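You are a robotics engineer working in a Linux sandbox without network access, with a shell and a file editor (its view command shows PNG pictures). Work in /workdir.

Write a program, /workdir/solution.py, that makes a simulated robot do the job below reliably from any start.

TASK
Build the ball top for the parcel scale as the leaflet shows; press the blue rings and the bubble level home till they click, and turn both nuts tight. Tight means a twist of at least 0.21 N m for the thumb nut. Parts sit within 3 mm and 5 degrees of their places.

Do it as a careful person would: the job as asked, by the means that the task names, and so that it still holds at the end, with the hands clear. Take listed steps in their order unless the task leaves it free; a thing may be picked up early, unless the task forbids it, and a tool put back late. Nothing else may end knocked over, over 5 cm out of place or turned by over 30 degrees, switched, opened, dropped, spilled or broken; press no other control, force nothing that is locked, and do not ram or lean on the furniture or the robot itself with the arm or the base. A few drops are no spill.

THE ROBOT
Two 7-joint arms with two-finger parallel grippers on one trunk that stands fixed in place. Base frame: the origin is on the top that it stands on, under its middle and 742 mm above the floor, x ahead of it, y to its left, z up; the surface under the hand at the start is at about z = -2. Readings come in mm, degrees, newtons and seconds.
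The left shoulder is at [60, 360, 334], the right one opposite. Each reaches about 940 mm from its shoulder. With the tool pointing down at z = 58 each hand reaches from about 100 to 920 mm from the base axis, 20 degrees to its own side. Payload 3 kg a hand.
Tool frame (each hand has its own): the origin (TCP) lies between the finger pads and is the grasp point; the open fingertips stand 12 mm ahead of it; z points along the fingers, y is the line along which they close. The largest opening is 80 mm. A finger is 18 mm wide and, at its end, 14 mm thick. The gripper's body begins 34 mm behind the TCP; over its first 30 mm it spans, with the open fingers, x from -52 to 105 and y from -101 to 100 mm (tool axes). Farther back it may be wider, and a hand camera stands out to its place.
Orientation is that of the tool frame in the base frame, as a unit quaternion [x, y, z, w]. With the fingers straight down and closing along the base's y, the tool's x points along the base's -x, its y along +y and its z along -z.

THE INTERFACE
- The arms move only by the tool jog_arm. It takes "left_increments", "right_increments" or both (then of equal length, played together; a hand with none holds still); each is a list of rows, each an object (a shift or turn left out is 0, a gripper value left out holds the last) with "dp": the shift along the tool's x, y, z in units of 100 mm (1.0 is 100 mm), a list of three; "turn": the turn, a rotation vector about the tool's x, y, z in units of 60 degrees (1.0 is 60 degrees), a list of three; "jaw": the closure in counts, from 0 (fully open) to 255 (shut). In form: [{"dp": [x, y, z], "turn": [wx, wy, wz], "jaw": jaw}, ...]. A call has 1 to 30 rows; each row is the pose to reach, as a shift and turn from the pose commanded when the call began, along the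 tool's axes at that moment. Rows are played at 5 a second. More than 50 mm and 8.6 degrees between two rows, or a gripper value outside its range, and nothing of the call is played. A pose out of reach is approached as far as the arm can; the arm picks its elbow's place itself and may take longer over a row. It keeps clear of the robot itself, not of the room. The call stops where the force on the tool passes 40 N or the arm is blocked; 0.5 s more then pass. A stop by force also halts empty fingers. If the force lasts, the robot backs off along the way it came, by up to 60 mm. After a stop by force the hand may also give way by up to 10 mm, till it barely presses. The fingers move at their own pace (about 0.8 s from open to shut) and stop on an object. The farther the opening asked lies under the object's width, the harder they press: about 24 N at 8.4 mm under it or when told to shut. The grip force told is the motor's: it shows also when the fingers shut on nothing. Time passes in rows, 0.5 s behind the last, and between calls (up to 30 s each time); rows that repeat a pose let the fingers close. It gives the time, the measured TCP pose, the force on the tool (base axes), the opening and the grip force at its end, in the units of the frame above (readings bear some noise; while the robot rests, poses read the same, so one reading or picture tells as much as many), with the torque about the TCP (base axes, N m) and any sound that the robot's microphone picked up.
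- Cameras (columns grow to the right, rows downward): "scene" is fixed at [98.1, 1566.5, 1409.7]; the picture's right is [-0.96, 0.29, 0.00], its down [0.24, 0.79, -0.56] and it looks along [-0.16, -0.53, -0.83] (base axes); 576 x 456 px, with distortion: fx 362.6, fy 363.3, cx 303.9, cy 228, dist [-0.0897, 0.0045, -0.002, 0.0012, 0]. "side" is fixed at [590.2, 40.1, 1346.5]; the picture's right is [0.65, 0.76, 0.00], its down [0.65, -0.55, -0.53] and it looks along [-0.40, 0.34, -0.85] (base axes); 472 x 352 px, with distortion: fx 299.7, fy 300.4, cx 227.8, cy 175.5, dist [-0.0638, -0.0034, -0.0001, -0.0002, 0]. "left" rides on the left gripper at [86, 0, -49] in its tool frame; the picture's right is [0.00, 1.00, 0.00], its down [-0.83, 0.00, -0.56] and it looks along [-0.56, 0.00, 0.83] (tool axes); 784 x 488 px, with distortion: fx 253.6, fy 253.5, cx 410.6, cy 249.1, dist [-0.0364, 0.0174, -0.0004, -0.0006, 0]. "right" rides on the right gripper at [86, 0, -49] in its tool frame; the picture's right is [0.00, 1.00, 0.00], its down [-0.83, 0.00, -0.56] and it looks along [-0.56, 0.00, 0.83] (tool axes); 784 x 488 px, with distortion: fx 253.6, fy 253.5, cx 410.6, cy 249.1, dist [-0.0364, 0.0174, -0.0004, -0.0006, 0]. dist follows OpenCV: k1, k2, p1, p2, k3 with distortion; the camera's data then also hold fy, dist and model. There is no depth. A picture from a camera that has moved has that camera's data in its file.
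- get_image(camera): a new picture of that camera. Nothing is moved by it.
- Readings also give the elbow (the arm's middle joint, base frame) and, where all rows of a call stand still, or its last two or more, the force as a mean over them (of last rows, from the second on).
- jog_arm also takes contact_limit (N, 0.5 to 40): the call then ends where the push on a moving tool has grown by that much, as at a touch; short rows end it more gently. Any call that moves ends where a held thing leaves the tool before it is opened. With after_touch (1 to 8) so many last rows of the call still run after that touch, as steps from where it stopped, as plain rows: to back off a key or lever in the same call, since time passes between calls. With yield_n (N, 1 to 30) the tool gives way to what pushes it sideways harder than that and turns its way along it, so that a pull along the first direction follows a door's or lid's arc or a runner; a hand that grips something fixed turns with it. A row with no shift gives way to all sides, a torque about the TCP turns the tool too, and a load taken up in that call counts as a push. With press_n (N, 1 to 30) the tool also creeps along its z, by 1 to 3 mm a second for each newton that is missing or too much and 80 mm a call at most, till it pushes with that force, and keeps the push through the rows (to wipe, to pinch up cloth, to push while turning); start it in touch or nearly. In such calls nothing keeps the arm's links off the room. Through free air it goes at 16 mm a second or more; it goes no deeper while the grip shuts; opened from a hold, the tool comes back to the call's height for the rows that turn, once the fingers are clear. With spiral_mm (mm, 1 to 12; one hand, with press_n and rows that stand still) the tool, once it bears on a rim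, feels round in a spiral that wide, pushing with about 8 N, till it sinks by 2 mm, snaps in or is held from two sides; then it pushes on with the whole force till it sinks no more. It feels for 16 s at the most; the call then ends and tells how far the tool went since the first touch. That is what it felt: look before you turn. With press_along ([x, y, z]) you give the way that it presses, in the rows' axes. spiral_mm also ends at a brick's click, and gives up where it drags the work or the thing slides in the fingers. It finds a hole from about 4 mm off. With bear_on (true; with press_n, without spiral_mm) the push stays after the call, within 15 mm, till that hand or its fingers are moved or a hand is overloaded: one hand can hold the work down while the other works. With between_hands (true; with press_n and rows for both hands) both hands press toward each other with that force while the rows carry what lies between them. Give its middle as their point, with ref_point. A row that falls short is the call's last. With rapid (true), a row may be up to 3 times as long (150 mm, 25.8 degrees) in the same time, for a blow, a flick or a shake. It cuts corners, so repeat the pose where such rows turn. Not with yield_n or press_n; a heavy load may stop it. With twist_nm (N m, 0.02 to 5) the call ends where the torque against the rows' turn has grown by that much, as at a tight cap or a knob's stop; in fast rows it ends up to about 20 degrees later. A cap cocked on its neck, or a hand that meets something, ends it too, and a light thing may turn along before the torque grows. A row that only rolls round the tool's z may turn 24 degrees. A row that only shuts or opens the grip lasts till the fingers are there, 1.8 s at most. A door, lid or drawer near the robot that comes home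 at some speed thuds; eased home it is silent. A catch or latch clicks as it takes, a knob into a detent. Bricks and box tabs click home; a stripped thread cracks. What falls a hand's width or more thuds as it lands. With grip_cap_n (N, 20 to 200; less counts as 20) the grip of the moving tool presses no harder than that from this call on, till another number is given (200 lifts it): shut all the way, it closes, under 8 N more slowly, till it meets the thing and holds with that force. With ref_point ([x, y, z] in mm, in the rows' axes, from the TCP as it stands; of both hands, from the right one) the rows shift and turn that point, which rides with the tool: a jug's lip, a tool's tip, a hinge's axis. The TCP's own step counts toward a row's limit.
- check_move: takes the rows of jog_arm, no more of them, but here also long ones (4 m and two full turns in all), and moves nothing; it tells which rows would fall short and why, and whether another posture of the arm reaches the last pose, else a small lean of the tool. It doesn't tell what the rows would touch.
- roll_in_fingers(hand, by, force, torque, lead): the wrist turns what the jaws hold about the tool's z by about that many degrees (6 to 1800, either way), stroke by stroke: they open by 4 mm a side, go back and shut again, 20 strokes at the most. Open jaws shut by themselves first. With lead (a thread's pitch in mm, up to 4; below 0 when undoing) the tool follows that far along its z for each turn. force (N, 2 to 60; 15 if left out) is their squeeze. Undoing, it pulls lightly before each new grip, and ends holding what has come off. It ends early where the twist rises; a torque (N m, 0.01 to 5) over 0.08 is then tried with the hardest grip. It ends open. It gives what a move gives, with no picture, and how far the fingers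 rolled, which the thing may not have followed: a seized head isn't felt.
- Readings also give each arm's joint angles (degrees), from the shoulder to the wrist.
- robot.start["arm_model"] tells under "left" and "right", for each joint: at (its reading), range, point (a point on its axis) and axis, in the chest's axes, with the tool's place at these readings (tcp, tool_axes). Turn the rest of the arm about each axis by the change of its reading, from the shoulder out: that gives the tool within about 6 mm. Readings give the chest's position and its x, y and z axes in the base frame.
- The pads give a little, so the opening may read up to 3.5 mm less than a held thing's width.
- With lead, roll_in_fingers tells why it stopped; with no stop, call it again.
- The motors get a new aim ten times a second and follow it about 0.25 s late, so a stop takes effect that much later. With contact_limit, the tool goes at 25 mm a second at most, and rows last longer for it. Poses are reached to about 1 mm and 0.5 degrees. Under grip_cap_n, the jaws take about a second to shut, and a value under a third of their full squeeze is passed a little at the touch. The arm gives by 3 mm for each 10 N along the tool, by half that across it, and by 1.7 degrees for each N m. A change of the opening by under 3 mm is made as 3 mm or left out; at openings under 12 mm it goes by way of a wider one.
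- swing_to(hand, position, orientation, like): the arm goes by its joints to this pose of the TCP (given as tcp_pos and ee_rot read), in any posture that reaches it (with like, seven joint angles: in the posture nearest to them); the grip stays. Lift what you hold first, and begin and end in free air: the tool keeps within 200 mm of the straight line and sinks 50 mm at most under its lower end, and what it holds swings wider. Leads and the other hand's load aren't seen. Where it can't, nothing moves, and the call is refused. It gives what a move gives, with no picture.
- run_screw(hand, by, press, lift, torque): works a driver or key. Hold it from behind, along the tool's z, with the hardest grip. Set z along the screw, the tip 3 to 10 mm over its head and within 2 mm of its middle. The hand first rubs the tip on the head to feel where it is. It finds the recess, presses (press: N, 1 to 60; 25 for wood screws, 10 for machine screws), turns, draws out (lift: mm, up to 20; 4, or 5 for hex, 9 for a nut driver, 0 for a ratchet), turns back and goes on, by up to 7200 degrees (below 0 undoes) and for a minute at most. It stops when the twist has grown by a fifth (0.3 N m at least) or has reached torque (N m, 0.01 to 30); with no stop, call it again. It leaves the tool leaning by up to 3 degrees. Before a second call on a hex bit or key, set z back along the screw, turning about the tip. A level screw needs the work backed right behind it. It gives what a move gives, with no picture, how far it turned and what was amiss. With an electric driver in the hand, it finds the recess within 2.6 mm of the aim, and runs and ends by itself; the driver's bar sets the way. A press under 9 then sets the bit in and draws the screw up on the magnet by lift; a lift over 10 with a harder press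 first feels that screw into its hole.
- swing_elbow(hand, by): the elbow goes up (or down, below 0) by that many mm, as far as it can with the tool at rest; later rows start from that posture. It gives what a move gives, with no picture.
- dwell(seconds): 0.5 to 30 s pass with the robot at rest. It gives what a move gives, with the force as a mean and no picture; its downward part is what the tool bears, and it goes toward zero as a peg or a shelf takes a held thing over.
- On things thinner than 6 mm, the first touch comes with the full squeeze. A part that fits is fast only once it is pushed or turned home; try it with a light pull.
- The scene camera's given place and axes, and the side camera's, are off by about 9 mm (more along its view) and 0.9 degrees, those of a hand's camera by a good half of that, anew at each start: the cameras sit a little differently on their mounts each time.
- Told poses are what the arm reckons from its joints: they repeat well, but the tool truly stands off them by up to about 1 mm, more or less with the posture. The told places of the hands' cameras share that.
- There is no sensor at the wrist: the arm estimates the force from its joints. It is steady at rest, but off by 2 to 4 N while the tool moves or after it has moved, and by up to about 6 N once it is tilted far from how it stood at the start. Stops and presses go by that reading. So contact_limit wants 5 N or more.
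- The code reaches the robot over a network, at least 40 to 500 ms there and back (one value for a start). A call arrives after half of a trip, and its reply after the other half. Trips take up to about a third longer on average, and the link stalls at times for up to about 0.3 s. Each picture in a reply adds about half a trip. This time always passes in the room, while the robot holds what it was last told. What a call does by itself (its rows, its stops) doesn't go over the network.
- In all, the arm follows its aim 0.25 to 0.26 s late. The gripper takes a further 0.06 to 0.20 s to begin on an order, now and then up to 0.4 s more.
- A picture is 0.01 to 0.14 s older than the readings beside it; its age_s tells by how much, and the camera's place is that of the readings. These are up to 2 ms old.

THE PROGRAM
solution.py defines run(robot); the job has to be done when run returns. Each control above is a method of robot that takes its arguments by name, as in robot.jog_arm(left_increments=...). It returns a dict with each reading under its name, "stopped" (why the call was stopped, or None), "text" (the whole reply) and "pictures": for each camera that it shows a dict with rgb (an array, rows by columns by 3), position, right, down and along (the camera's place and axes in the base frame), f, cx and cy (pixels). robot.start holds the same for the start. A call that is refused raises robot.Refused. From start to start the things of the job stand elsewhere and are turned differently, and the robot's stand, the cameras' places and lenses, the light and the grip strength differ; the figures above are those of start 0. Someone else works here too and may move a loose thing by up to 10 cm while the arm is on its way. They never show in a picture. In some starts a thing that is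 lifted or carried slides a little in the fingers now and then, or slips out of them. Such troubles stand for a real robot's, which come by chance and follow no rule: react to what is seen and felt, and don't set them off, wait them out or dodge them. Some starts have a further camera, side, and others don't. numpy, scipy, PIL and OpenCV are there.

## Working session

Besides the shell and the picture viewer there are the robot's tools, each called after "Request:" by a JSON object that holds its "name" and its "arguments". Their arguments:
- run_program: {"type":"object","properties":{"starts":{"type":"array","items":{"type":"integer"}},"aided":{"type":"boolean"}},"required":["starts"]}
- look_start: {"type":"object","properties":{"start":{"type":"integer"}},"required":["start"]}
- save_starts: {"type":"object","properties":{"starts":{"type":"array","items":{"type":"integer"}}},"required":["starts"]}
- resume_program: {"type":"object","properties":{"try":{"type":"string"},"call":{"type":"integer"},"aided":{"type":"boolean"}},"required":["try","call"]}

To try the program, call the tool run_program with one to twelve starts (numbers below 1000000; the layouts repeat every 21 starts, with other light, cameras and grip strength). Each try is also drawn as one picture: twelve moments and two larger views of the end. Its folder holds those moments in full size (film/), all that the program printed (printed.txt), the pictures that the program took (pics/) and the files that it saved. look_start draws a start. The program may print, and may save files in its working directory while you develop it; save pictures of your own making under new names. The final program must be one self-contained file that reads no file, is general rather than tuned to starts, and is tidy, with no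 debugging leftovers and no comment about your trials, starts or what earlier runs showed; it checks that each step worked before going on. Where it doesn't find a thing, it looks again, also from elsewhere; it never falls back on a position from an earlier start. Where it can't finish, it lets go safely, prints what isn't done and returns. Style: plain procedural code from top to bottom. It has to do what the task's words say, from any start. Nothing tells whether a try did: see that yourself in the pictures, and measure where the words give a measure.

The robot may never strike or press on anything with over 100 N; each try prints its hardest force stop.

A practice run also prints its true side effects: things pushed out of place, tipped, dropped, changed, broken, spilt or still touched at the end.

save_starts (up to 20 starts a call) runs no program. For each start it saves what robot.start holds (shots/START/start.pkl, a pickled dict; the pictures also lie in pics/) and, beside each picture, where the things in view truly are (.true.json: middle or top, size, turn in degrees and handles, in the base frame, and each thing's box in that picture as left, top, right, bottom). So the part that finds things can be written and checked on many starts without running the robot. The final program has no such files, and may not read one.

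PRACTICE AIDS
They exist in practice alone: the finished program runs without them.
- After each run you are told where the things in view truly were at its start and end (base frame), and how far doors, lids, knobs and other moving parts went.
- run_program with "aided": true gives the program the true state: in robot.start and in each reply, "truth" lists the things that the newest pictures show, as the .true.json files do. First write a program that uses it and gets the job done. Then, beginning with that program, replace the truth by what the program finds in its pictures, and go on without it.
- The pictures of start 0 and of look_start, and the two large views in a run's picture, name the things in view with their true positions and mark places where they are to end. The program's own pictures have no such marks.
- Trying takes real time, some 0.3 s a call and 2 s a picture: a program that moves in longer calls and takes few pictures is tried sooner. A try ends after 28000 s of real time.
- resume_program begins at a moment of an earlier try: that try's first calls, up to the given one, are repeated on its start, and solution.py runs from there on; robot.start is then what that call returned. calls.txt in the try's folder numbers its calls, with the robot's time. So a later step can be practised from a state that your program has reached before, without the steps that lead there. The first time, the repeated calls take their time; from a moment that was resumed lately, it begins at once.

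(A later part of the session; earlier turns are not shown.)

```bash
cd /workdir && cat src/40_camera.py src/50_platter.py src/55_room.py
```

```text
# ---------------------------------------------------------------- cameras

def take_picture(w, hand):
    return make_view(w, hand, w.robot.get_image(camera=hand)["pictures"][hand])


def make_view(w, hand, picture):
    """An undistorted, colour-balanced picture with its camera's data."""
    told_axes = Rotation.from_matrix(np.array([picture["right"], picture["down"], picture["along"]]).T).as_matrix()
    lens = np.array([[picture["f"], 0, picture["cx"]], [0, picture.get("fy", picture["f"]), picture["cy"]], [0, 0, 1]])
    view = SimpleNamespace(hand=hand, tool=pose_of(w, hand), mount=w.mount[hand], told_axes=told_axes, lens=lens,
                           told_place=np.array(picture["position"], float), joints=joints_of(w, hand),
                           opening=w.reading[hand + "_opening"])
    rgb = np.asarray(picture["rgb"])[..., :3].astype(np.float32)
    source = cv2.initUndistortRectifyMap(lens, np.array(picture.get("dist", np.zeros(5)), float), None, lens,
                                         rgb.shape[1::-1], cv2.CV_32FC2)[0]
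    rgb = sample(cv2.GaussianBlur(rgb, (0, 0), 0.7), source, cv2.INTER_CUBIC)
    inside = sample(np.ones(rgb.shape[:2], np.float32), source, cv2.INTER_NEAREST)
    view.inside = cv2.erode(inside, np.ones((7, 7)), borderValue=0)
    mask_robot(view)
    mask_tall_things(w, view)
    seen = rgb[::4, ::4][view.clear[::4, ::4] >= min(view.clear.mean() > 0.05, 1)] + 1
    bright = seen[seen.sum(1) >= np.median(seen.sum(1))]
    cast = np.median(bright / bright.mean(1, keepdims=True), 0)
    view.rgb = np.maximum(rgb * (135 / np.median(bright) / cast).astype(np.float32), 0)
    return view


def coarse_rays(view):
    """The directions in which every fourth pixel looks."""
    rows, columns = np.indices(view.inside.shape)[:, 2::4, 2::4]
    return unit(np.stack([columns, rows, 0 * rows + 1], -1) @ (camera_pose(view)[1] @ np.linalg.inv(view.lens)).T)


def without(mask, hidden):
    return mask * (cv2.resize(hidden.astype(np.float32), mask.shape[::-1]) == 0)


def mask_robot(view):
    """Marks the pixels that the fingers, the palm and the arm cover."""
    slack, view.uncovered = 1.5 if view.mount.any() else 7.0, view.inside.copy()
    blocks = [[(17 + slack, y, z) for y in (-110, 110) for z in (-33 + slack, -50)]]
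    for side in (1, -1):
        for section in ([(1, 14, 12), (1, 15, -11)], [(6, 15, -9), (10, 29, -34)]):
            blocks.append([(x, side * (view.opening / 2 + y), z + slack) for x in (-10, 10)
                           for inner, outer, z in section for y in (inner - slack, outer + slack)])
    for block in blocks:
        corners = project(view, view.tool[0] + np.array(block) @ view.tool[1].T)
        cv2.fillConvexPoly(view.uncovered, cv2.convexHull(np.rint(corners).astype(np.int32)), 0)
    spheres = arm_spheres(view.hand, *link_frames(view.hand, view.joints))[0] - camera_pose(view)[0]
    grazing = np.sqrt(np.maximum((spheres ** 2).sum(1) - (SPHERES[:, 4] + 8) ** 2, 0))
    view.uncovered = without(view.uncovered, (coarse_rays(view) @ spheres.T > grazing)[..., :FIRST_WRIST_SPHERE].any(2))


def mask_tall_things(w, view):
    """Marks the pixels that have a clear sight of the bench."""
    eye, rays = camera_pose(view)[0], coarse_rays(view)
    run, hidden = rays[..., :2] / np.maximum(-rays[..., 2:], 0.05), rays[..., 2] > -0.1
    for height in np.arange(50, min(eye[2] - w.bench, w.tall.max()), 10):
        hidden |= w.tall[cells(eye[:2] + run * (eye[2] - w.bench - height))] > height
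    view.clear = without(view.uncovered, hidden)


def camera_pose(view, mount=None):
    """The camera's true place and axes: the told ones, corrected by a shift and a turn on the mount."""
    mount = view.mount if mount is None else mount
    return view.told_place + view.told_axes @ mount[:3], view.told_axes @ turn(mount[3:])


def project(view, points, mount=None):
    place, axes = camera_pose(view, mount)
    rays = (points - place) @ axes @ view.lens.T
    return rays[..., :2] / np.maximum(rays[..., 2:], 1e-3)


def sample(image, pixels, interpolation=cv2.INTER_LINEAR):
    """The image's values at a two-dimensional array of pixels; 0 outside."""
    return cv2.remap(image, pixels.astype(np.float32), None, interpolation)


def make_chart(middle, reach, step):
    """A square grid over the bench; rows run along x and columns along y."""
    ticks = np.arange(-round(reach / step), round(reach / step) + 1) * step
    return SimpleNamespace(points=middle[:2] + np.stack(np.meshgrid(ticks, ticks, indexing="ij"), -1), step=step)


def flatten(view, chart, z, image=None):
    """The picture, or an image made from it, laid flat on a chart at height z, and how well it shows each cell."""
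    place, axes = camera_pose(view)
    corner = np.append(chart.points[0, 0], z) - place
    matrix = view.lens @ axes.T @ np.array([[0, chart.step, 0], [chart.step, 0, 0], corner]).T
    rgb, clear = (cv2.warpPerspective(layer, matrix, chart.points.shape[:2], flags=cv2.WARP_INVERSE_MAP | 1)
                  for layer in (view.rgb if image is None else image, view.clear))
    ticks = np.arange(len(rgb)) * chart.step
    square = (corner[0] + ticks)[:, None] ** 2 + (corner[1] + ticks) ** 2 + corner[2] ** 2
    return rgb, (cv2.erode(clear, np.ones((3, 3))) > 0.99) * ((300 * corner[2] / square) ** 2).astype(np.float32)


def edge_field(rgb, faintest):
    """Edges as complex numbers: the size is up to 1, the angle is twice that of the edge's normal."""
    slope = cv2.Sobel(rgb, -1, 0, 1, scale=1 / 8) + 1j * cv2.Sobel(rgb, -1, 1, 0, scale=1 / 8)
    field = (slope * slope).sum(-1) / 3
    return field / (np.abs(field) + faintest ** 2)


def as_planes(numbers):
    return np.stack([numbers.real, numbers.imag], -1).astype(np.float32)


def blend(views, chart, z, faintest=2.5):
    """The mean colour and mean edges of several pictures; only what lies at height z comes out sharp."""
    colour = edges = 0
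    total = 1e-6
    for view in views:
        rgb, weight = flatten(view, chart, z)
        colour, total = colour + rgb * weight[..., None], total + weight
        edges = edges + edge_field(rgb, faintest) * weight
    return colour / total[..., None], edges / total, total


def circle_score(edges, chart, radius):
    """For each cell, how much of a circle round it runs along edges, up to 1."""
    offsets = make_chart(np.zeros(2), radius + 2 * chart.step, chart.step).points @ [1, 1j]
    band = np.exp(-((np.abs(offsets) - radius) / (0.8 * chart.step)) ** 2)
    kernel = band / band.sum() * np.exp(2j * np.angle(offsets))
    return cv2.filter2D(edges.real.copy(), -1, kernel.real) + cv2.filter2D(edges.imag.copy(), -1, kernel.imag)


def band_mean(values, chart, inner, outer):
    """For each cell, the mean of the values between two radii round it."""
    distance = np.linalg.norm(make_chart(np.zeros(2), outer + chart.step, chart.step).points, axis=2)
    band = ((distance >= inner) & (distance <= outer)).astype(np.float32)
    return cv2.filter2D(values.astype(np.float32), -1, band / band.sum())


def peaks(score, chart, apart, count):
    """The best maxima of a score that lie well apart, as places and values."""
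    score, points, places, values = score.copy(), chart.points[:len(score), :len(score)], [], []
    for _ in range(count):
        best = np.unravel_index(score.argmax(), score.shape)
        window = tuple(slice(max(k - int(apart / chart.step), 0), k + int(apart / chart.step) + 1) for k in best)
        places.append(points[window][score[window] >= score[best] - 0.03].mean(0))
        values.append(score[best])
        score[window] = -1
    return np.array(places), np.array(values)


def circle(middle, radius, count=40):
    """Points on a level circle, each with its tangent."""
    angle = np.arange(count) * 2 * np.pi / count
    cos, sin = np.cos(angle), np.sin(angle)
    return np.stack([middle + radius * np.c_[cos, sin, 0 * cos], np.c_[-sin, cos, 0 * cos]], 1)


def line(start, end, count):
    """Points on a straight edge, each with its tangent."""
    points = np.linspace(start, end, 2 * count + 1)[1::2]
    return np.stack([points, np.broadcast_to(unit(np.subtract(end, start)), points.shape)], 1)


def rectangle(half, z, counts):
    corners = np.c_[np.multiply(half, [(1, 1), (-1, 1), (-1, -1), (1, -1)]), np.full(4, z)]
    return np.vstack([line(corners[i - 1], corners[i], counts[1 - i % 2]) for i in range(4)])


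def facing(contour, eye):
    """How squarely the upright wall at each point of a level contour faces the eye; below 0 it faces away."""
    return (unit(eye - contour[:, 0]) * np.cross(contour[:, 1], UP)).sum(1)


def pose_axes(pose):
    """The axes of a thing's pose (x, y, z, yaw, tilt)."""
    return turn([0, 0, pose[3]]) @ turn([0, pose[4], 0])


def placed(contour, pose):
    return contour @ pose_axes(pose).T + [pose[:3], np.zeros(3)]


def eye_of(view, pose):
    """Where the camera is in a thing's own frame."""
    return (camera_pose(view)[0] - pose[:3]) @ pose_axes(pose)


def find_edges(view, contour, reach):
    """For each point of a contour, the nearest clear edge across it: its pixel, its normal and a weight."""
    pixels = project(view, contour[:, 0])
    along = unit(project(view, contour[:, 0] + 0.1 * contour[:, 1]) - pixels)
    across, steps = along[:, ::-1] * [-1, 1], np.arange(-reach - 1, reach + 1.1, 0.5)
    probes = pixels[:, None] + steps[:, None] * across[:, None]
    profile = sum(sample(view.rgb, probes + k * along[:, None], cv2.INTER_CUBIC) for k in (-1, 0, 1)) / 3
    slope = np.sqrt(((profile[:, 2:] - profile[:, :-2]) ** 2).mean(2))
    before, here, after, steps = slope[:, :-2], slope[:, 1:-1], slope[:, 2:], steps[2:-2]
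    best = np.argmax(here * np.exp(-0.5 * (steps / reach) ** 2) * (here >= before) * (here >= after), 1)
    before, here, after = (a[np.arange(len(best)), best] for a in (before, here, after))
    offset = steps[best] + 0.25 * np.clip((before - after) / (before - 2 * here + after - 1e-6), -1, 1)
    seen = sample(view.clear, probes).min(1) > 0.99
    weight = seen * (here >= np.maximum(before, after)) * np.clip((here - 1.2) / 4, 0, 1)
    return SimpleNamespace(pixels=pixels + offset[:, None] * across, across=across, weight=weight, seen=seen,
                           offset=offset, reach=reach)


def misfit(view, points, edges, mount=None):
    """How far the points lie off their edges, in pixels, with the far ones played down."""
    off, scale = ((project(view, points, mount) - edges.pixels) * edges.across).sum(1), max(edges.reach / 6, 0.4)
    return edges.weight * scale * np.sign(off) * np.sqrt(np.log1p((off / scale) ** 2))


def fit_pose(views, contour_of, pose, spread, reaches, calibrate=False):
    """Fits a thing's pose, known to about spread, to the edges in pictures; with calibrate, their camera's mount too.

    Gives the pose and the share of the thing's contour that then lies on edges.
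    """
    start = np.concatenate([pose, np.zeros(6 * calibrate)])
    guess = np.concatenate([pose, views[0].mount])[:len(start)]
    spread = np.concatenate([spread, MOUNT_SPREAD])[:len(start)]

    def errors(x):
        return np.concatenate([misfit(view, placed(contour, x)[:, 0], found, x[5:] if calibrate else None)
                               for view, contour, found in zip(views, contours, edges)] + [2 * (x - start) / spread])

    for reach in reaches:
        contours = [contour_of(eye_of(view, guess)) for view in views]
        edges = [find_edges(view, placed(contour, guess), reach) for view, contour in zip(views, contours)]
        guess = least_squares(errors, guess, max_nfev=20).x
        if calibrate:
            views[0].mount[:] = guess[5:]
    edges = [find_edges(view, placed(contour, guess), 2) for view, contour in zip(views, contours)]
    met = sum(((found.weight > 0.1) & (np.abs(found.offset) < 1)).sum() for found in edges)
    return guess[:5], met / max(sum(found.seen.sum() for found in edges), 0.2 * len(contours[0]))


# ---------------------------------------------------------------- the platter

def on_platter(w, spot, height=PLATTER_TOP):
    """The place of a spot of the platter, at a height over the bench."""
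    return w.platter[:3] + pose_axes(w.platter) @ [spot[0], spot[1], height - PLATTER_TOP]


def seat_pose(w, kind, spot):
    return np.array([*on_platter(w, spot, KINDS[kind].seat), w.platter[3], 0])


def platter_footprint(w, points, margin):
    return (np.abs((points - w.platter[:2]) @ pose_axes(w.platter)[:2, :2]) < PLATTER_HALF + margin).all(-1)


def platter_contour(w, eye):
    """The edges of the platter and of what is built into it that show from the eye, in its own frame.

    An edge of its top is left out where the side below it shows as a mere sliver.
    """
    top, foot = (rectangle(PLATTER_HALF, z, (40, 40)) for z in (0, -PLATTER_TOP))
    pieces = [top[np.abs(facing(top, eye) - 0.1) > 0.1], foot[facing(foot, eye) > 0.1][::3]]
    for spot in set(CUP_HOLES + [LEVEL_HOLE]) - {part.spot for part in w.built}:
        pieces.append(circle((*spot, 0), LEVEL_HOLE_RADIUS if spot == LEVEL_HOLE else CUP_HOLE_RADIUS, 30))
    uppermost = {part.spot: part.kind for part in w.built if part.kind != "ball"}
    things = [(kind, np.array([*spot, KINDS[kind].seat - PLATTER_TOP, 0, 0])) for spot, kind in uppermost.items()]
    for kind, pose in things:
        own = part_contour(kind, eye - pose[:3])
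        free = np.hypot(*own[:, 0, :2].T) > 12 if kind == "ring" else own[:, 0, 2] + pose[2] > -1
        pieces.append(placed(own[free], pose))
    contour = np.vstack(pieces)
    for kind, pose in things:
        rise = pose[2] + KINDS[kind].height * np.array([[1], [0.7], [0.4]]) - contour[:, 0, 2]
        passes = contour[:, 0] + (eye - contour[:, 0]) * (rise / (eye[2] - contour[:, 0, 2]))[..., None]
        contour = contour[~(footprint(kind, pose, passes[..., :2]) & (rise > 2)).any(0)]
    return contour


def fit_platter(w, views, pose, spread, calibrate=False):
    return fit_pose(views, lambda eye: platter_contour(w, eye), pose, spread, (10, 6, 3, 2), calibrate)


def spot_platter(w, view, least_share=0.75, height_spread=20):
    """Looks all over a picture for the platter's edges and holes; gives its pose or None."""
    chart, height, contour = make_chart(camera_pose(view)[0], 600, 3.0), w.bench + PLATTER_TOP, platter_contour(w, 900 * UP)
    edges, found = cv2.GaussianBlur(as_planes(blend([view], chart, height)[1]), (0, 0), 1), []
    for yaw in range(0, 360, 3):
        points, tangents = (placed(contour, (0, 0, 0, yaw, 0)) @ [1, 1j, 0]).T
        pattern = np.zeros((101, 101), complex)
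        np.add.at(pattern, tuple(np.rint(as_planes(points) / chart.step + 50).astype(int).T), -tangents ** 2)
        (place,), (score,) = peaks(cv2.matchTemplate(edges, as_planes(pattern), cv2.TM_CCORR), chart, 9, 1)
        found.append((score, *(place + 50 * chart.step), height, yaw, 0))
    fits = [fit_platter(w, [view], np.array(pose), (20, 20, height_spread, 20, 0.001))
            for _, *pose in sorted(found)[-10:]]
    pose, share = max(fits, key=lambda fit: fit[1])
    return pose if share > least_share and abs(pose[2] - height) < 1.5 * height_spread else None


# ---------------------------------------------------------------- the room

def stereo_points(w, first, second):
    """Points on the edges in the room that two pictures agree on."""
    eye, other_eye = camera_pose(first)[0], camera_pose(second)[0]
    base, right, span = np.linalg.norm(other_eye - eye), unit(other_eye - eye), 160
    down = unit(np.cross(right, UP))
    lens = np.array([[250, 0, 500 + span], [0, 250, 500], [0, 0, 1]])
    to_rays = np.array([right, down, np.cross(right, down)]).T @ np.linalg.inv(lens)
    least = 250 * base / (eye[2] - w.bench + 40)
    pair = []
    for view, slide in ((first, 0), (second, least)):
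        matrix = view.lens @ camera_pose(view)[1].T @ to_rays @ [[1, 0, -slide], [0, 1, 0], [0, 0, 1]]
        pair.append(cv2.warpPerspective(np.dstack([view.rgb, cv2.erode(view.uncovered, np.ones((5, 5)))]), matrix,
                                        (1000 + span, 1000), flags=cv2.WARP_INVERSE_MAP | 1))
    left, top, width, height = cv2.boundingRect(np.uint8(pair[0][:, span:, 3] > 0.99))
    one, two = (image[top:top + height, left:left + span + width] for image in pair)
    matcher = cv2.StereoSGBM_create(0, span, 3, P1=216, P2=1300, disp12MaxDiff=1, preFilterCap=63, uniquenessRatio=12,
                                    speckleWindowSize=40, speckleRange=1, mode=cv2.STEREO_SGBM_MODE_HH4)
    slides = matcher.compute(*(np.uint8(np.minimum(image[..., :3], 255)) for image in (one, two))) / 16
    rows, columns = np.indices(slides.shape)
    two = sample(two, np.stack([columns - slides, rows], -1))
    good = (slides > 0) & (one[..., 3] * two[..., 3] > 0.99) & (cv2.blur(np.abs(one - two).sum(2), (3, 3)) < 30)
    across, along = (np.abs(cv2.Sobel(one, -1, *order, scale=1 / 8)).max(2) for order in ((1, 0), (0, 1)))
    slope = np.hypot(across, along)
    good &= (across > 3) & (across > 0.4 * slope) & (slope > 0.8 * cv2.dilate(slope, np.ones((5, 5))))
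    rays = np.c_[columns[good] + left, rows[good] + top, np.ones(good.sum())] @ to_rays.T
    return eye + rays * (250 * base / (least + slides[good]))[:, None]


def count_votes(clouds):
    """For each point of the clouds, how many of them have a point in the same small cube."""
    keys = [np.floor(cloud / 6 + 1000).astype(np.int64) @ [1, 2000, 4000000] for cloud in clouds]
    cubes, counts = np.unique(np.concatenate([np.unique(key) for key in keys]), return_counts=True)
    return counts[np.searchsorted(cubes, np.concatenate(keys))]


def find_boards(w, points):
    """A height map of the large leaning boards among the points, each as a clean plane."""
    boards, spots, points = np.zeros(MAP_SHAPE, np.float32), map_points(), points - w.bench * UP
    points = points[points[:, 2] > 60]
    taken = np.zeros(MAP_SHAPE, np.uint8)
    taken[cells(points)] = 1
    labels, stats = cv2.connectedComponentsWithStats(grow(1 - grow(1 - grow(taken, 15), 30), 24))[1:3]
    for label in 1 + np.flatnonzero(stats[1:, cv2.CC_STAT_AREA] * CELL ** 2 > 10000):
        own = points[labels[cells(points)] == label]
        flat, weight = np.c_[own[:, :2], np.ones(len(own))], np.ones(len(own))
        for scale in (30, 15, 8, 5, 5):
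            plane = np.linalg.lstsq(flat * weight[:, None], own[:, 2] * weight, rcond=None)[0]
            weight = 1 / (1 + ((flat @ plane - own[:, 2]) / scale) ** 2)
        if np.mean(weight > 0.3) > 0.6:
            own, foot, height = own[weight > 0.3], unit([-plane[1], plane[0]]), spots @ plane[:2] + plane[2]
            ends, top = np.percentile(own[:, :2] @ foot, [0.3, 99.7]), np.percentile(own[:, 2], 99.95) + 5
            within = (spots @ foot > ends[0]) & (spots @ foot < ends[1]) & (height > -4) & (height < top + 60)
            boards[within] = np.maximum(boards, np.clip(height, 4, top))[within]
    return boards


def find_wall(w, views, points):
    """The wall's normal and distance: the edge where it meets the bench, or else the line behind all points."""
    chart = make_chart(w.platter, 750, CELL)
    edges = blend(views, chart, w.bench, faintest=2.0)[1]
    taken = np.zeros(MAP_SHAPE, np.float32)
    taken[cells(points)] = 1
    things = map_points()[(taken > 0) & (cv2.blur(taken, (5, 5)) > 0.2)] - w.platter[:2]
    lines = []
    for angle in np.radians(w.ahead + np.arange(-15, 15.1, 0.25)):
        normal = np.array([np.cos(angle), np.sin(angle)])
        hindmost = np.sort(things @ normal)[-15:][0]
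        band = np.rint(((chart.points - w.platter[:2]) @ normal - hindmost) / CELL).astype(int) + 4
        near = (band >= 0) & (band < 45)
        length = np.bincount(band[near], np.maximum((edges[near] * np.exp(-2j * angle)).real - 0.2, 0), 45) * CELL
        if length.max() > 60:
            lines.append((length.max(), hindmost + (length.argmax() - 4) * CELL, normal))
        else:
            lines.append((-hindmost, hindmost, normal))
    w.dbg, depth, normal = max(lines, key=lambda found: found[0])
    return normal, depth + normal @ w.platter[:2]


def map_room(w, views):
    """Makes a height map of all that stands on the bench, and of the wall behind it."""
    eyes = [camera_pose(view)[0] for view in views]
    clouds = [stereo_points(w, views[i], views[j]) for i in range(len(views)) for j in range(i)
              if 50 < np.linalg.norm(eyes[i] - eyes[j]) < 130 + 0.22 * eyes[i][2] and abs(eyes[i][2] - eyes[j][2]) < 80]
    clouds = [c[(c[:, 2] > w.bench - 8) & (np.linalg.norm(c[:, :2] - w.platter[:2], axis=1) < 900)] for c in clouds]
    points, votes = np.vstack(clouds), count_votes(clouds)
    w.tall = find_boards(w, points[votes >= 2])
    points = points[votes >= np.where(points[:, 2] > w.bench + 40, 4, 3)]
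    for hand in SIDE:
        points = points[np.linalg.norm((points - shoulder(hand))[:, :2], axis=1) > 75 + 0.4 * points[:, 2]]
    w.room = np.zeros(MAP_SHAPE, np.float32)
    np.maximum.at(w.room, cells(points), points[:, 2] - w.bench)
    w.room = np.where(grow(w.tall, 9) > 0, w.tall, w.room)
    for view in views:
        mask_tall_things(w, view)
    w.wall = find_wall(w, views, points)
    w.room[map_points() @ w.wall[0] > w.wall[1]] = WALL_HEIGHT


def find_platter(w):
    """Looks over the bench from close to each shoulder till the platter shows; gives that picture."""
    for hand in SIDE:
        park(w, OTHER[hand])
        for height, distance, slant in ((HIGH_SURVEY, 400, 12), (470, 520, 22), (470, 300, 0)):
            for bearing in np.array([0, -40, 40]) * SIDE[hand]:
                spot = shoulder(hand) + turn([0, 0, bearing]) @ [distance, 0, 0]
                view = look_at(w, hand, spot, height, bearing, slant)
                w.platter = view and spot_platter(w, view)
                if w.platter is not None:
                    return view
    return None


def look_round(w, hand, spots, height):
    views = []
    for x, y, yaw, slant in spots:
        spot = w.platter[:3] + turn([0, 0, w.ahead]) @ [x, y, 0]
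        if np.linalg.norm(spot - shoulder(hand)) > 130:
            views.append(look_at(w, hand, spot, height, w.ahead + yaw, slant))
    return [view for view in views if view]


def measure_room(w, views):
    w.platter = fit_platter(w, views, w.platter, (20, 20, 20, 20, 0.001), calibrate=True)[0]
    w.bench = w.platter[2] - PLATTER_TOP
    for view in views:
        mask_robot(view)
    map_room(w, views)


def survey(w):
    """Finds the platter, the bench's height, the camera's mount and what is in the way; gives the closer pictures."""
    set_obstacles(w, np.full(MAP_SHAPE, TALLEST_THING))
    for hand in SIDE:
        shift_by(w, hand, max(TALLEST_THING + 50 - w.aim[hand][0][2], 0) * UP)
        park(w, hand)
    first = find_platter(w)
    if not first:
        raise Unfinished("the platter wasn't found")
    w.main, askew = first.hand, 45 + 15 * SIDE[first.hand]
    w.ahead = (w.platter[3] + askew) % 90 - askew
    behind = (map_points() - w.platter[:2]) @ turn([0, 0, w.ahead])[:2, 0] > 270
    set_obstacles(w, np.where(behind, WALL_HEIGHT, TALLEST_THING))
    high = [first] + look_round(w, w.main, HIGH_SPOTS, HIGH_SURVEY)
    measure_room(w, high)
    set_obstacles(w, np.maximum(grow(w.room, 15) + 15, 120))
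    low = look_round(w, w.main, LOW_SPOTS, LOW_SURVEY)
    for side in (-1, 1):
        low += look_round(w, w.main, np.array(GAP_SPOTS) * [1, side, side, 1], LOW_SURVEY + 70)
    measure_room(w, high + low)
    return low
```

```bash
cd /workdir && cat src/60_parts.py src/70_pick.py
```

```text
# ---------------------------------------------------------------- finding the parts

def ramp(values, none, full):
    return np.clip((values - none) / (full - none), 0, 1)


def glint_score(views, chart, z):
    """How steadily a small bright glint shows at height z; a ball has one from every side."""
    score, total = 0, 0.05
    for view in views:
        size = 2 * int(2600 / (camera_pose(view)[0][2] - z)) + 3
        grey = view.rgb.min(2)
        glint = cv2.morphologyEx(grey, cv2.MORPH_TOPHAT, np.ones((size, size)))
        glint, weight = flatten(view, chart, z, ramp(glint, 15, 50) * ramp(grey, 120, 170))
        near = cv2.dilate(glint, cv2.getStructuringElement(cv2.MORPH_ELLIPSE, (5, 5)))
        body = band_mean(flatten(view, chart, z, grey)[0], chart, 5, 9)
        alone = ramp(band_mean(glint, chart, 8, 14), 0.35, 0.1) * ramp(body, 175, 150) * ramp(body, 55, 80)
        score, total = score + weight * near * alone, total + weight
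    return cv2.GaussianBlur(score / total, (0, 0), 1.2)


def part_score(w, kind, views, chart, base):
    """For each cell, from 0 to 1, how much it looks as if a round part stood there on that base height."""
    if kind == "ball":
        return np.max([glint_score(views, chart, base + z) for z in (19, 25)], 0)
    colour, edges, _ = blend(views, chart, base + KINDS[kind].height)
    grey = colour.mean(2) + 8
    red, green, blue = np.moveaxis(colour, 2, 0) / grey
    plain = ramp(np.ptp(colour, axis=2) / grey, 0.4, 0.2)
    if kind == "ring":
        tint = ramp(blue - red, 0.15, 0.4)
        shape = np.minimum(circle_score(edges, chart, 11.3), circle_score(edges, chart, 20))
        return shape * band_mean(tint, chart, 13, 18) * ramp(band_mean(tint, chart, 0, 5), 1.0, 0.7)
    if kind == "nut":
        face = band_mean(grey, chart, 5, 11)
        dark = ramp(face / band_mean(grey, chart, 18, 23), 0.85, 0.65)
        even = ramp(band_mean(grey ** 2, chart, 5, 11) / face ** 2, 1.04, 1.01)
        holed = ramp(band_mean(grey, chart, 0, 3) / face, 1.15, 1.0)
        return circle_score(edges, chart, 14.3) * dark * even * holed * band_mean(plain, chart, 0, 12)
    if kind == "level":
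        tint = ramp(green - blue, 0.1, 0.25) * ramp(green - red, -0.05, 0.02)
        return band_mean(tint, chart, 2, 6) * (1 - band_mean(tint, chart, 11, 16))
    collar = np.minimum(circle_score(edges, chart, 13), circle_score(edges, chart, 16.5))
    flange = circle_score(blend(views, chart, base + 23)[1], chart, 19)
    metal = ramp(band_mean(grey, chart, 13.5, 16) / band_mean(grey, chart, 22, 26), 0.7, 0.9)
    return (collar + np.minimum(collar, flange)) / 1.5 * metal * band_mean(plain, chart, 0, 17) ** 3


def bar_poses(w, views, chart):
    """The poses of long orange patches of the bar's size, each with a score."""
    colour = blend(views, chart, w.bench + 20)[0]
    red, green, blue = np.moveaxis(colour, 2, 0) / (colour.mean(2) + 8)
    orange = cv2.morphologyEx(np.uint8((red - blue > 0.6) & (green - blue > 0.15)), cv2.MORPH_CLOSE, np.ones((5, 5)))
    for outline in cv2.findContours(orange.T.copy(), cv2.RETR_EXTERNAL, cv2.CHAIN_APPROX_NONE)[0]:
        middle, sides, yaw = cv2.minAreaRect(outline)
        score = 1 - abs(max(sides) * chart.step - 2 * BAR_HALF) / 60 - abs(min(sides) * chart.step - 25) / 50
        middle = chart.points[0, 0] + np.array(middle) * chart.step
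        yield np.array([*middle, w.bench, yaw + 90 * (sides[0] < sides[1]), 0]), score


def part_contour(kind, eye):
    """The edges of a part that show from the eye, in the part's own frame."""
    if kind == "bar":
        top, foot = (rectangle((BAR_HALF, 10), z, (30, 12)) for z in (26, 0))
        return np.vstack([top[np.abs(facing(top, eye) - 0.1) > 0.1], foot[facing(foot, eye) > 0.05]]
                         + [circle((x, 0, 26), 3.5, 16) for x in (-BAR_HOLE, BAR_HOLE)])
    if kind == "ball":
        sight = unit(eye - 12.5 * UP)
        across = unit(np.cross(sight, [1, 0, 0]))
        return circle((0, 0, 0), 12.55) @ np.array([across, np.cross(sight, across), sight]) + [12.5 * UP, 0 * UP]
    rims = [(circle((0, 0, z), radius, int(8 + 2 * radius)), half) for radius, z, half in KINDS[kind].rims]
    return np.vstack([rim[half * facing(rim, eye) >= 0.25 * (half > 0)] for rim, half in rims])


def fit_part(kind, views, pose, spread, reaches):
    return fit_pose(views, lambda eye: part_contour(kind, eye), pose, spread, reaches)


def likeliest_shift(kind, views, pose, shifts, spread):
    """The pose, of those shifted so, whose contour runs best along the pictures' edges, and how well it does."""
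    score = -0.05 * np.log1p(((shifts / spread) ** 2).sum(1))
    for view in views:
        points, tangents = placed(part_contour(kind, eye_of(view, pose)), pose).transpose(1, 0, 2)
        along = unit(project(view, points + 0.1 * tangents) - project(view, points)) @ [1j, 1]
        edges = as_planes(edge_field(view.rgb, 3.0) * view.clear)
        met = (sample(edges, project(view, points + shifts[:, None])) * as_planes(-along ** 2)).sum(2)
        score += met.mean(1) / len(views)
    return np.concatenate([pose[:3] + shifts[score.argmax()], pose[3:]]), score.max()


def shift_grid(*reaches, step=0.5):
    return np.stack(np.meshgrid(*(np.arange(-r, r + step / 2, step) for r in reaches)), -1).reshape(-1, 3)


def footprint(kind, pose, points, margin=0.0):
    """Which of the points on the bench a part covers."""
    local = np.abs((points - pose[:2]) @ turn([0, 0, pose[3]])[:2, :2])
    if kind == "bar":
        return (local < [BAR_HALF + margin, KINDS[kind].radius + margin]).all(-1)
    return np.hypot(local[..., 0], local[..., 1]) < KINDS[kind].radius + margin


def spot_parts(w, kind, views, chart, count, free=1.0):
    """The likeliest poses of a kind of part on a chart, each with its score."""
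    if kind == "bar":
        return sorted(bar_poses(w, views, chart), key=lambda found: -found[1])[:count]
    places, scores = peaks(part_score(w, kind, views, chart, w.bench) * free, chart, 1.4 * KINDS[kind].radius, count)
    return [(np.array([*place, w.bench, 0, 0]), score) for place, score in zip(places, scores)]


def measure_part(kind, views, pose):
    """A part's pose from the pictures that show it best; a ball's glint tells whether it lies up on the tray."""
    chart = make_chart(pose, 20, 1.25)
    if kind == "ball":
        lower, upper = (glint_score(views, chart, pose[2] + z).max() for z in (16, 24))
        return pose + [0, 0, TRAY_HEIGHT * (upper > lower + 0.08), 0, 0]
    near = sorted(views, key=lambda view: -flatten(view, chart, pose[2])[1].mean())[:5]
    return fit_part(kind, near, pose, (4, 4, 1, 6, 0.01), (3, 2, 2))[0]


def list_parts(w, views, middle, reach):
    """Renews the list of the loose parts round a place from several pictures."""
    chart = make_chart(middle, reach + 25, 1.25)
    free = ~platter_footprint(w, chart.points, 8) & (w.room[cells(chart.points)] < 70)
    free &= np.abs(chart.points - middle[:2]).max(2) < reach
    for x, y, z, radius in FIXED_SPHERES[FIXED_SPHERES[:, 2] < 50]:
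        free &= np.linalg.norm(chart.points - [x, y], axis=2) > radius
    w.parts = [part for part in w.parts if np.abs(part.pose[:2] - middle[:2]).max() > reach - 100 * (part.kind == "bar")]
    for part in w.parts + w.rejects:
        free &= ~footprint(part.kind, part.pose, chart.points, 5)
    for kind in ("bar", "ring", "level", "nut", "cup", "ball"):
        wanted = len(KINDS[kind].spots) - sum(part.kind == kind for part in w.parts + w.built)
        for pose, score in spot_parts(w, kind, views, chart, wanted, free) if wanted > 0 else ():
            if score > 0.45:
                w.parts.append(SimpleNamespace(kind=kind, pose=measure_part(kind, views, pose), score=score, misses=0))
                free &= ~footprint(kind, pose, chart.points, 5)


def note_obstacles(w, but=None):
    """Renews the height map from the room, the platter and all the parts but one."""
    heights, points = w.room.copy(), map_points()
    heights[platter_footprint(w, points, 1)] = PLATTER_TOP
    for stud in STUDS:
        heights[np.linalg.norm(points - on_platter(w, stud)[:2], axis=2) < 5] = STUD_TOP
    for part in w.built:
        part.pose = seat_pose(w, part.kind, part.spot)
    for part in w.parts + w.built:
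        if part is not but:
            covered = footprint(part.kind, part.pose, points, 1)
            heights[covered] = np.maximum(heights[covered], part.pose[2] - w.bench + KINDS[part.kind].height)
    set_obstacles(w, heights)


# ---------------------------------------------------------------- picking up

def make_hold(kind, hand, pose, tool):
    """How a part at that pose lies in a hand at that pose."""
    return SimpleNamespace(kind=kind, hand=hand, offset=(pose[:3] - tool[0]) @ tool[1], axes=tool[1].T @ pose_axes(pose))


def held_pose(hold, tool):
    along = (tool[1] @ hold.axes)[:, 0]
    return np.array([*(tool[0] + tool[1] @ hold.offset), heading(along), -np.degrees(np.arcsin(along[2]))])


def tool_for(hold, base, yaw):
    """The tool's pose that has the held part upright with its base at that place."""
    axes = turn([0, 0, yaw]) @ hold.axes.T
    return base - axes @ hold.offset, axes


def tip_depth(axes):
    """How far the fingers' lowest corner lies under the TCP."""
    return FINGERTIP * abs(axes[2, 2]) + 9 * abs(axes[2, 0])


def base_height(w, hold):
    return held_pose(hold, pose_of(w, hold.hand))[2] - w.bench


def note_load(w, hold):
    kind = KINDS[hold.kind]
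    middles = np.arange(-100, 101, 10) if hold.kind == "bar" else [0]
    outline = np.vstack([circle((x, 0, z), kind.radius + 2, 8)[:, 0] for x in middles for z in (0, kind.height)])
    w.load[hold.hand] = hold.offset + outline @ hold.axes.T


def release_height(hold):
    """How low the part's base can be taken before it is seated or the fingertips meet something."""
    place, axes = tool_for(hold, np.zeros(3), 0)
    floor = {"ball": 42.0, "nut": 56.0}.get(hold.kind, PLATTER_TOP)
    return max(KINDS[hold.kind].seat, floor + 2 - place[2] + tip_depth(axes))


def plan_setting(w, hold, spot):
    """From which side to bring a held part to its spot, or None."""
    yaws = np.arange(0, 360, 180 if hold.kind == "bar" else 10)
    base = on_platter(w, spot, release_height(hold))
    places, axes = map(np.array, zip(*(tool_for(hold, base, w.platter[3] + yaw) for yaw in yaws)))
    off_middle = np.linalg.norm((places + axes @ CAMERA_IN_TOOL - w.platter[:3])[:, :2], axis=1)
    plan = best_pose(w, hold.hand, places, axes, (off_middle / 150) ** 2, KINDS[hold.kind].width + 9,
                     KINDS[hold.kind].entry + HOVER - release_height(hold), unwound=hold.kind == "nut")
    if plan:
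        plan.yaw = yaws[plan.index]
    return plan


def plan_grasp(w, part, hand, pitch):
    """The best way for a hand to grasp a part with that pitch, or None."""
    kind, bar, options = KINDS[part.kind], part.kind == "bar", []
    for yaw in part.pose[3] + np.arange(0, 360, 180 if bar else 10):
        axes = tool_axes(yaw, pitch)
        for slide in (0, 25, -25, 50, -50, 70, -70) if bar else (0,):
            for rise in (0, 3):
                offset = [slide, 0, kind.grip - FINGERTIP + tip_depth(axes) + rise]
                options.append((part.pose[:3] + turn([0, 0, yaw]) @ offset, axes, rise / 2 + abs(slide) / 12, yaw))
    places, axes, costs, yaws = map(np.array, zip(*options))
    plan = best_pose(w, hand, places, axes, costs, 2 * kind.radius + 12, LIFT)
    if not plan or plan.cost > 4:
        narrow = best_pose(w, hand, places, axes, costs + 1.5, 2 * kind.radius + 6, LIFT)
        plan = min(filter(None, (plan, narrow)), key=lambda option: option.cost, default=None)
    if plan:
        plan.yaw = yaws[plan.index] - part.pose[3]
        plan.hold = make_hold(part.kind, hand, np.array([*part.pose[:3], yaws[plan.index], 0]), (plan.place, plan.axes))
    return plan


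def choose_grasp(w, part, spot):
    """The best grasp of either hand; it is direct if the part can go to its spot without being put down first."""
    note_obstacles(w, but=part)
    best = None
    for hand in (w.main, OTHER[w.main]):
        for pitch in (0, 12, -12, 24, -24, 36, 48):
            extra = abs(pitch) / 3 + 6 * (hand != w.main)
            plan = None if best and best.cost < extra + 0.5 else plan_grasp(w, part, hand, pitch)
            if plan:
                setting = abs(pitch) <= KINDS[part.kind].lean and plan_setting(w, plan.hold, spot)
                plan.direct = bool(setting)
                plan.cost += extra + (max(setting.cost - 4, 0) if setting else 8)
                best = plan if not best or plan.cost < best.cost else best
    note_obstacles(w)
    return best


def use_hand(w, hand):
    """Gets the other arm out of the way, and measures this hand's camera mount on the platter if that's still due."""
    park(w, OTHER[hand])
    if not w.mount[hand].any():
        bearing = heading(w.platter[:3] - shoulder(hand))
        views = [look_at(w, hand, w.platter, height, bearing + yaw, 22) for height, yaw in ((330, 0), (240, -30), (240, 30))]
        if any(views):
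            fit_platter(w, list(filter(None, views)), w.platter, (0.3, 0.3, 0.3, 0.1, 0.001), calibrate=True)


def spot_again(w, part, view):
    """The pose of a part in a close picture, or None if it isn't about where it was."""
    pose = part.pose
    if part.kind == "bar":
        pose = likeliest_shift("bar", [view], pose, shift_grid(5, 5, 0), 3)[0]
        pose, share = fit_part("bar", [view], pose, (3, 3, 1, 2, 0.01), (5, 3, 2))
        return pose if share > 0.6 else None
    score = part_score(w, part.kind, [view], make_chart(pose, 35, 1.25), pose[2])[22:35, 22:35].max()
    pose, fit = likeliest_shift(part.kind, [view], pose, shift_grid(7, 7, 0), 3)
    pose, share = fit_part(part.kind, [view], pose, (2, 2, 0.5, 0.01, 0.01), (2, 2))
    w.robot.note("   seen again", part.kind, round(score, 2), round(fit, 2), round(share, 2), pose[:3] - part.pose[:3])
    return pose if fit + score / 4 > 0.33 else None


def feel_down(w, hand, depth, speed=12.0):
    """Lowers the hand slowly; tells whether it went all the way without touching anything."""
    return shift_by(w, hand, -depth * UP, speed=speed, contact_limit=6)


def grip(w, hand):
    play(w, hand, [{"jaw": 255}] * 2)
    return w.reading[hand + "_opening"]


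def holding(w, hold):
    return abs(w.reading[hold.hand + "_opening"] - KINDS[hold.kind].width) < 4 and "left the tool" not in w.reading["text"]


def let_go(w, hand, opening, rise):
    play(w, hand, [{"jaw": jaw_counts(opening)}] * 3)
    w.load[hand] = np.zeros((0, 3))
    shift_by(w, hand, rise * UP, speed=100)


def pick_up(w, part, grasp):
    """Looks at the part from close above, grasps it and lifts it; gives how it is held, or None."""
    hand = grasp.hand
    use_hand(w, hand)
    set_opening(w, hand, grasp.opening)
    pose = spot_again(w, part, take_picture(w, hand)) if swing(w, hand, grasp.joints) else None
    if pose is None:
        return None
    part.pose = pose
    place, axes = tool_for(grasp.hold, pose[:3], pose[3] + grasp.yaw)
    outline = place + hand_outline(grasp.opening) @ axes.T
    free = np.clip((w.hand_maps[2][cells(outline)] + w.bench - outline[:, 2]).max() + 5, 12, LIFT - 10)
    move(w, hand, place + (free + 8) * UP, axes, speed=80)
    steer(w, hand, place + free * UP, axes, speed=30)
    feel_down(w, hand, pose_of(w, hand)[0][2] - place[2], speed=16)
    if pose_of(w, hand)[0][2] < place[2] + 4:
        if w.reading["stopped"]:
            shift_by(w, hand, 1.5 * UP)
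        grip(w, hand)
        hold = make_hold(part.kind, hand, pose + [0, 0, 0, grasp.yaw, 0], pose_of(w, hand))
        hold.offset[1] = 0
        if holding(w, hold):
            w.parts = [other for other in w.parts if other is not part]
            note_load(w, hold)
            note_obstacles(w)
            shift_by(w, hand, LIFT * UP, speed=80)
            if holding(w, hold):
                return hold
    let_go(w, hand, grasp.opening, place[2] + LIFT - w.aim[hand][0][2])
    return None


def setting_hand(w, kind, spot):
    """The hand that can best set a part of that kind on its spot, or None."""
    for pitch in (0, 12, -12, 24, -24):
        for hand in (w.main, OTHER[w.main]) if abs(pitch) <= KINDS[kind].lean else ():
            if plan_setting(w, make_hold(kind, hand, np.zeros(5), (KINDS[kind].grip * UP, tool_axes(0, pitch))), spot):
                return hand
    return None


def put_down(w, hold, taker):
    """Sets a held part on a free patch of the bench within easy reach of the taker; tells whether it did."""
    hand, kind = hold.hand, KINDS[hold.kind]
    spots = make_chart(w.platter, 400, 25).points.reshape(-1, 2)
    spots = spots[spots @ w.wall[0] > w.front]
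    spots = np.c_[spots, np.full(len(spots), w.bench + 1)]
    tools = [tool_for(hold, spots, yaw) for yaw in range(0, 360, 30)]
    places, axes = np.vstack([tool[0] for tool in tools]), np.repeat([tool[1] for tool in tools], len(spots), 0)
    costs = 4.0 * (len(MARGINS) - hand_room(w, places, axes, w.load[hand], below=0)) ** 2
    costs += w.random.random(len(places)) + np.linalg.norm(places - w.aim[hand][0], axis=1) / 150
    costs += sum(((np.linalg.norm(places - shoulder(each), axis=1) - 540) / 130) ** 2 for each in (hand, taker))
    plan = best_pose(w, hand, places, axes, np.where(costs < 30, costs, np.inf), kind.width + 9, LIFT)
    if not plan or not swing(w, hand, plan.joints):
        return False
    move(w, hand, plan.place + 15 * UP, plan.axes, speed=80)
    feel_down(w, hand, 20)
    if not holding(w, hold):
        return False
    pose = held_pose(hold, pose_of(w, hand))
    w.parts.append(SimpleNamespace(kind=hold.kind, pose=np.array([*pose[:2], w.bench, pose[3], 0]), score=2, misses=0))
    let_go(w, hand, kind.width + 9, LIFT)
    note_obstacles(w)
    return True
```

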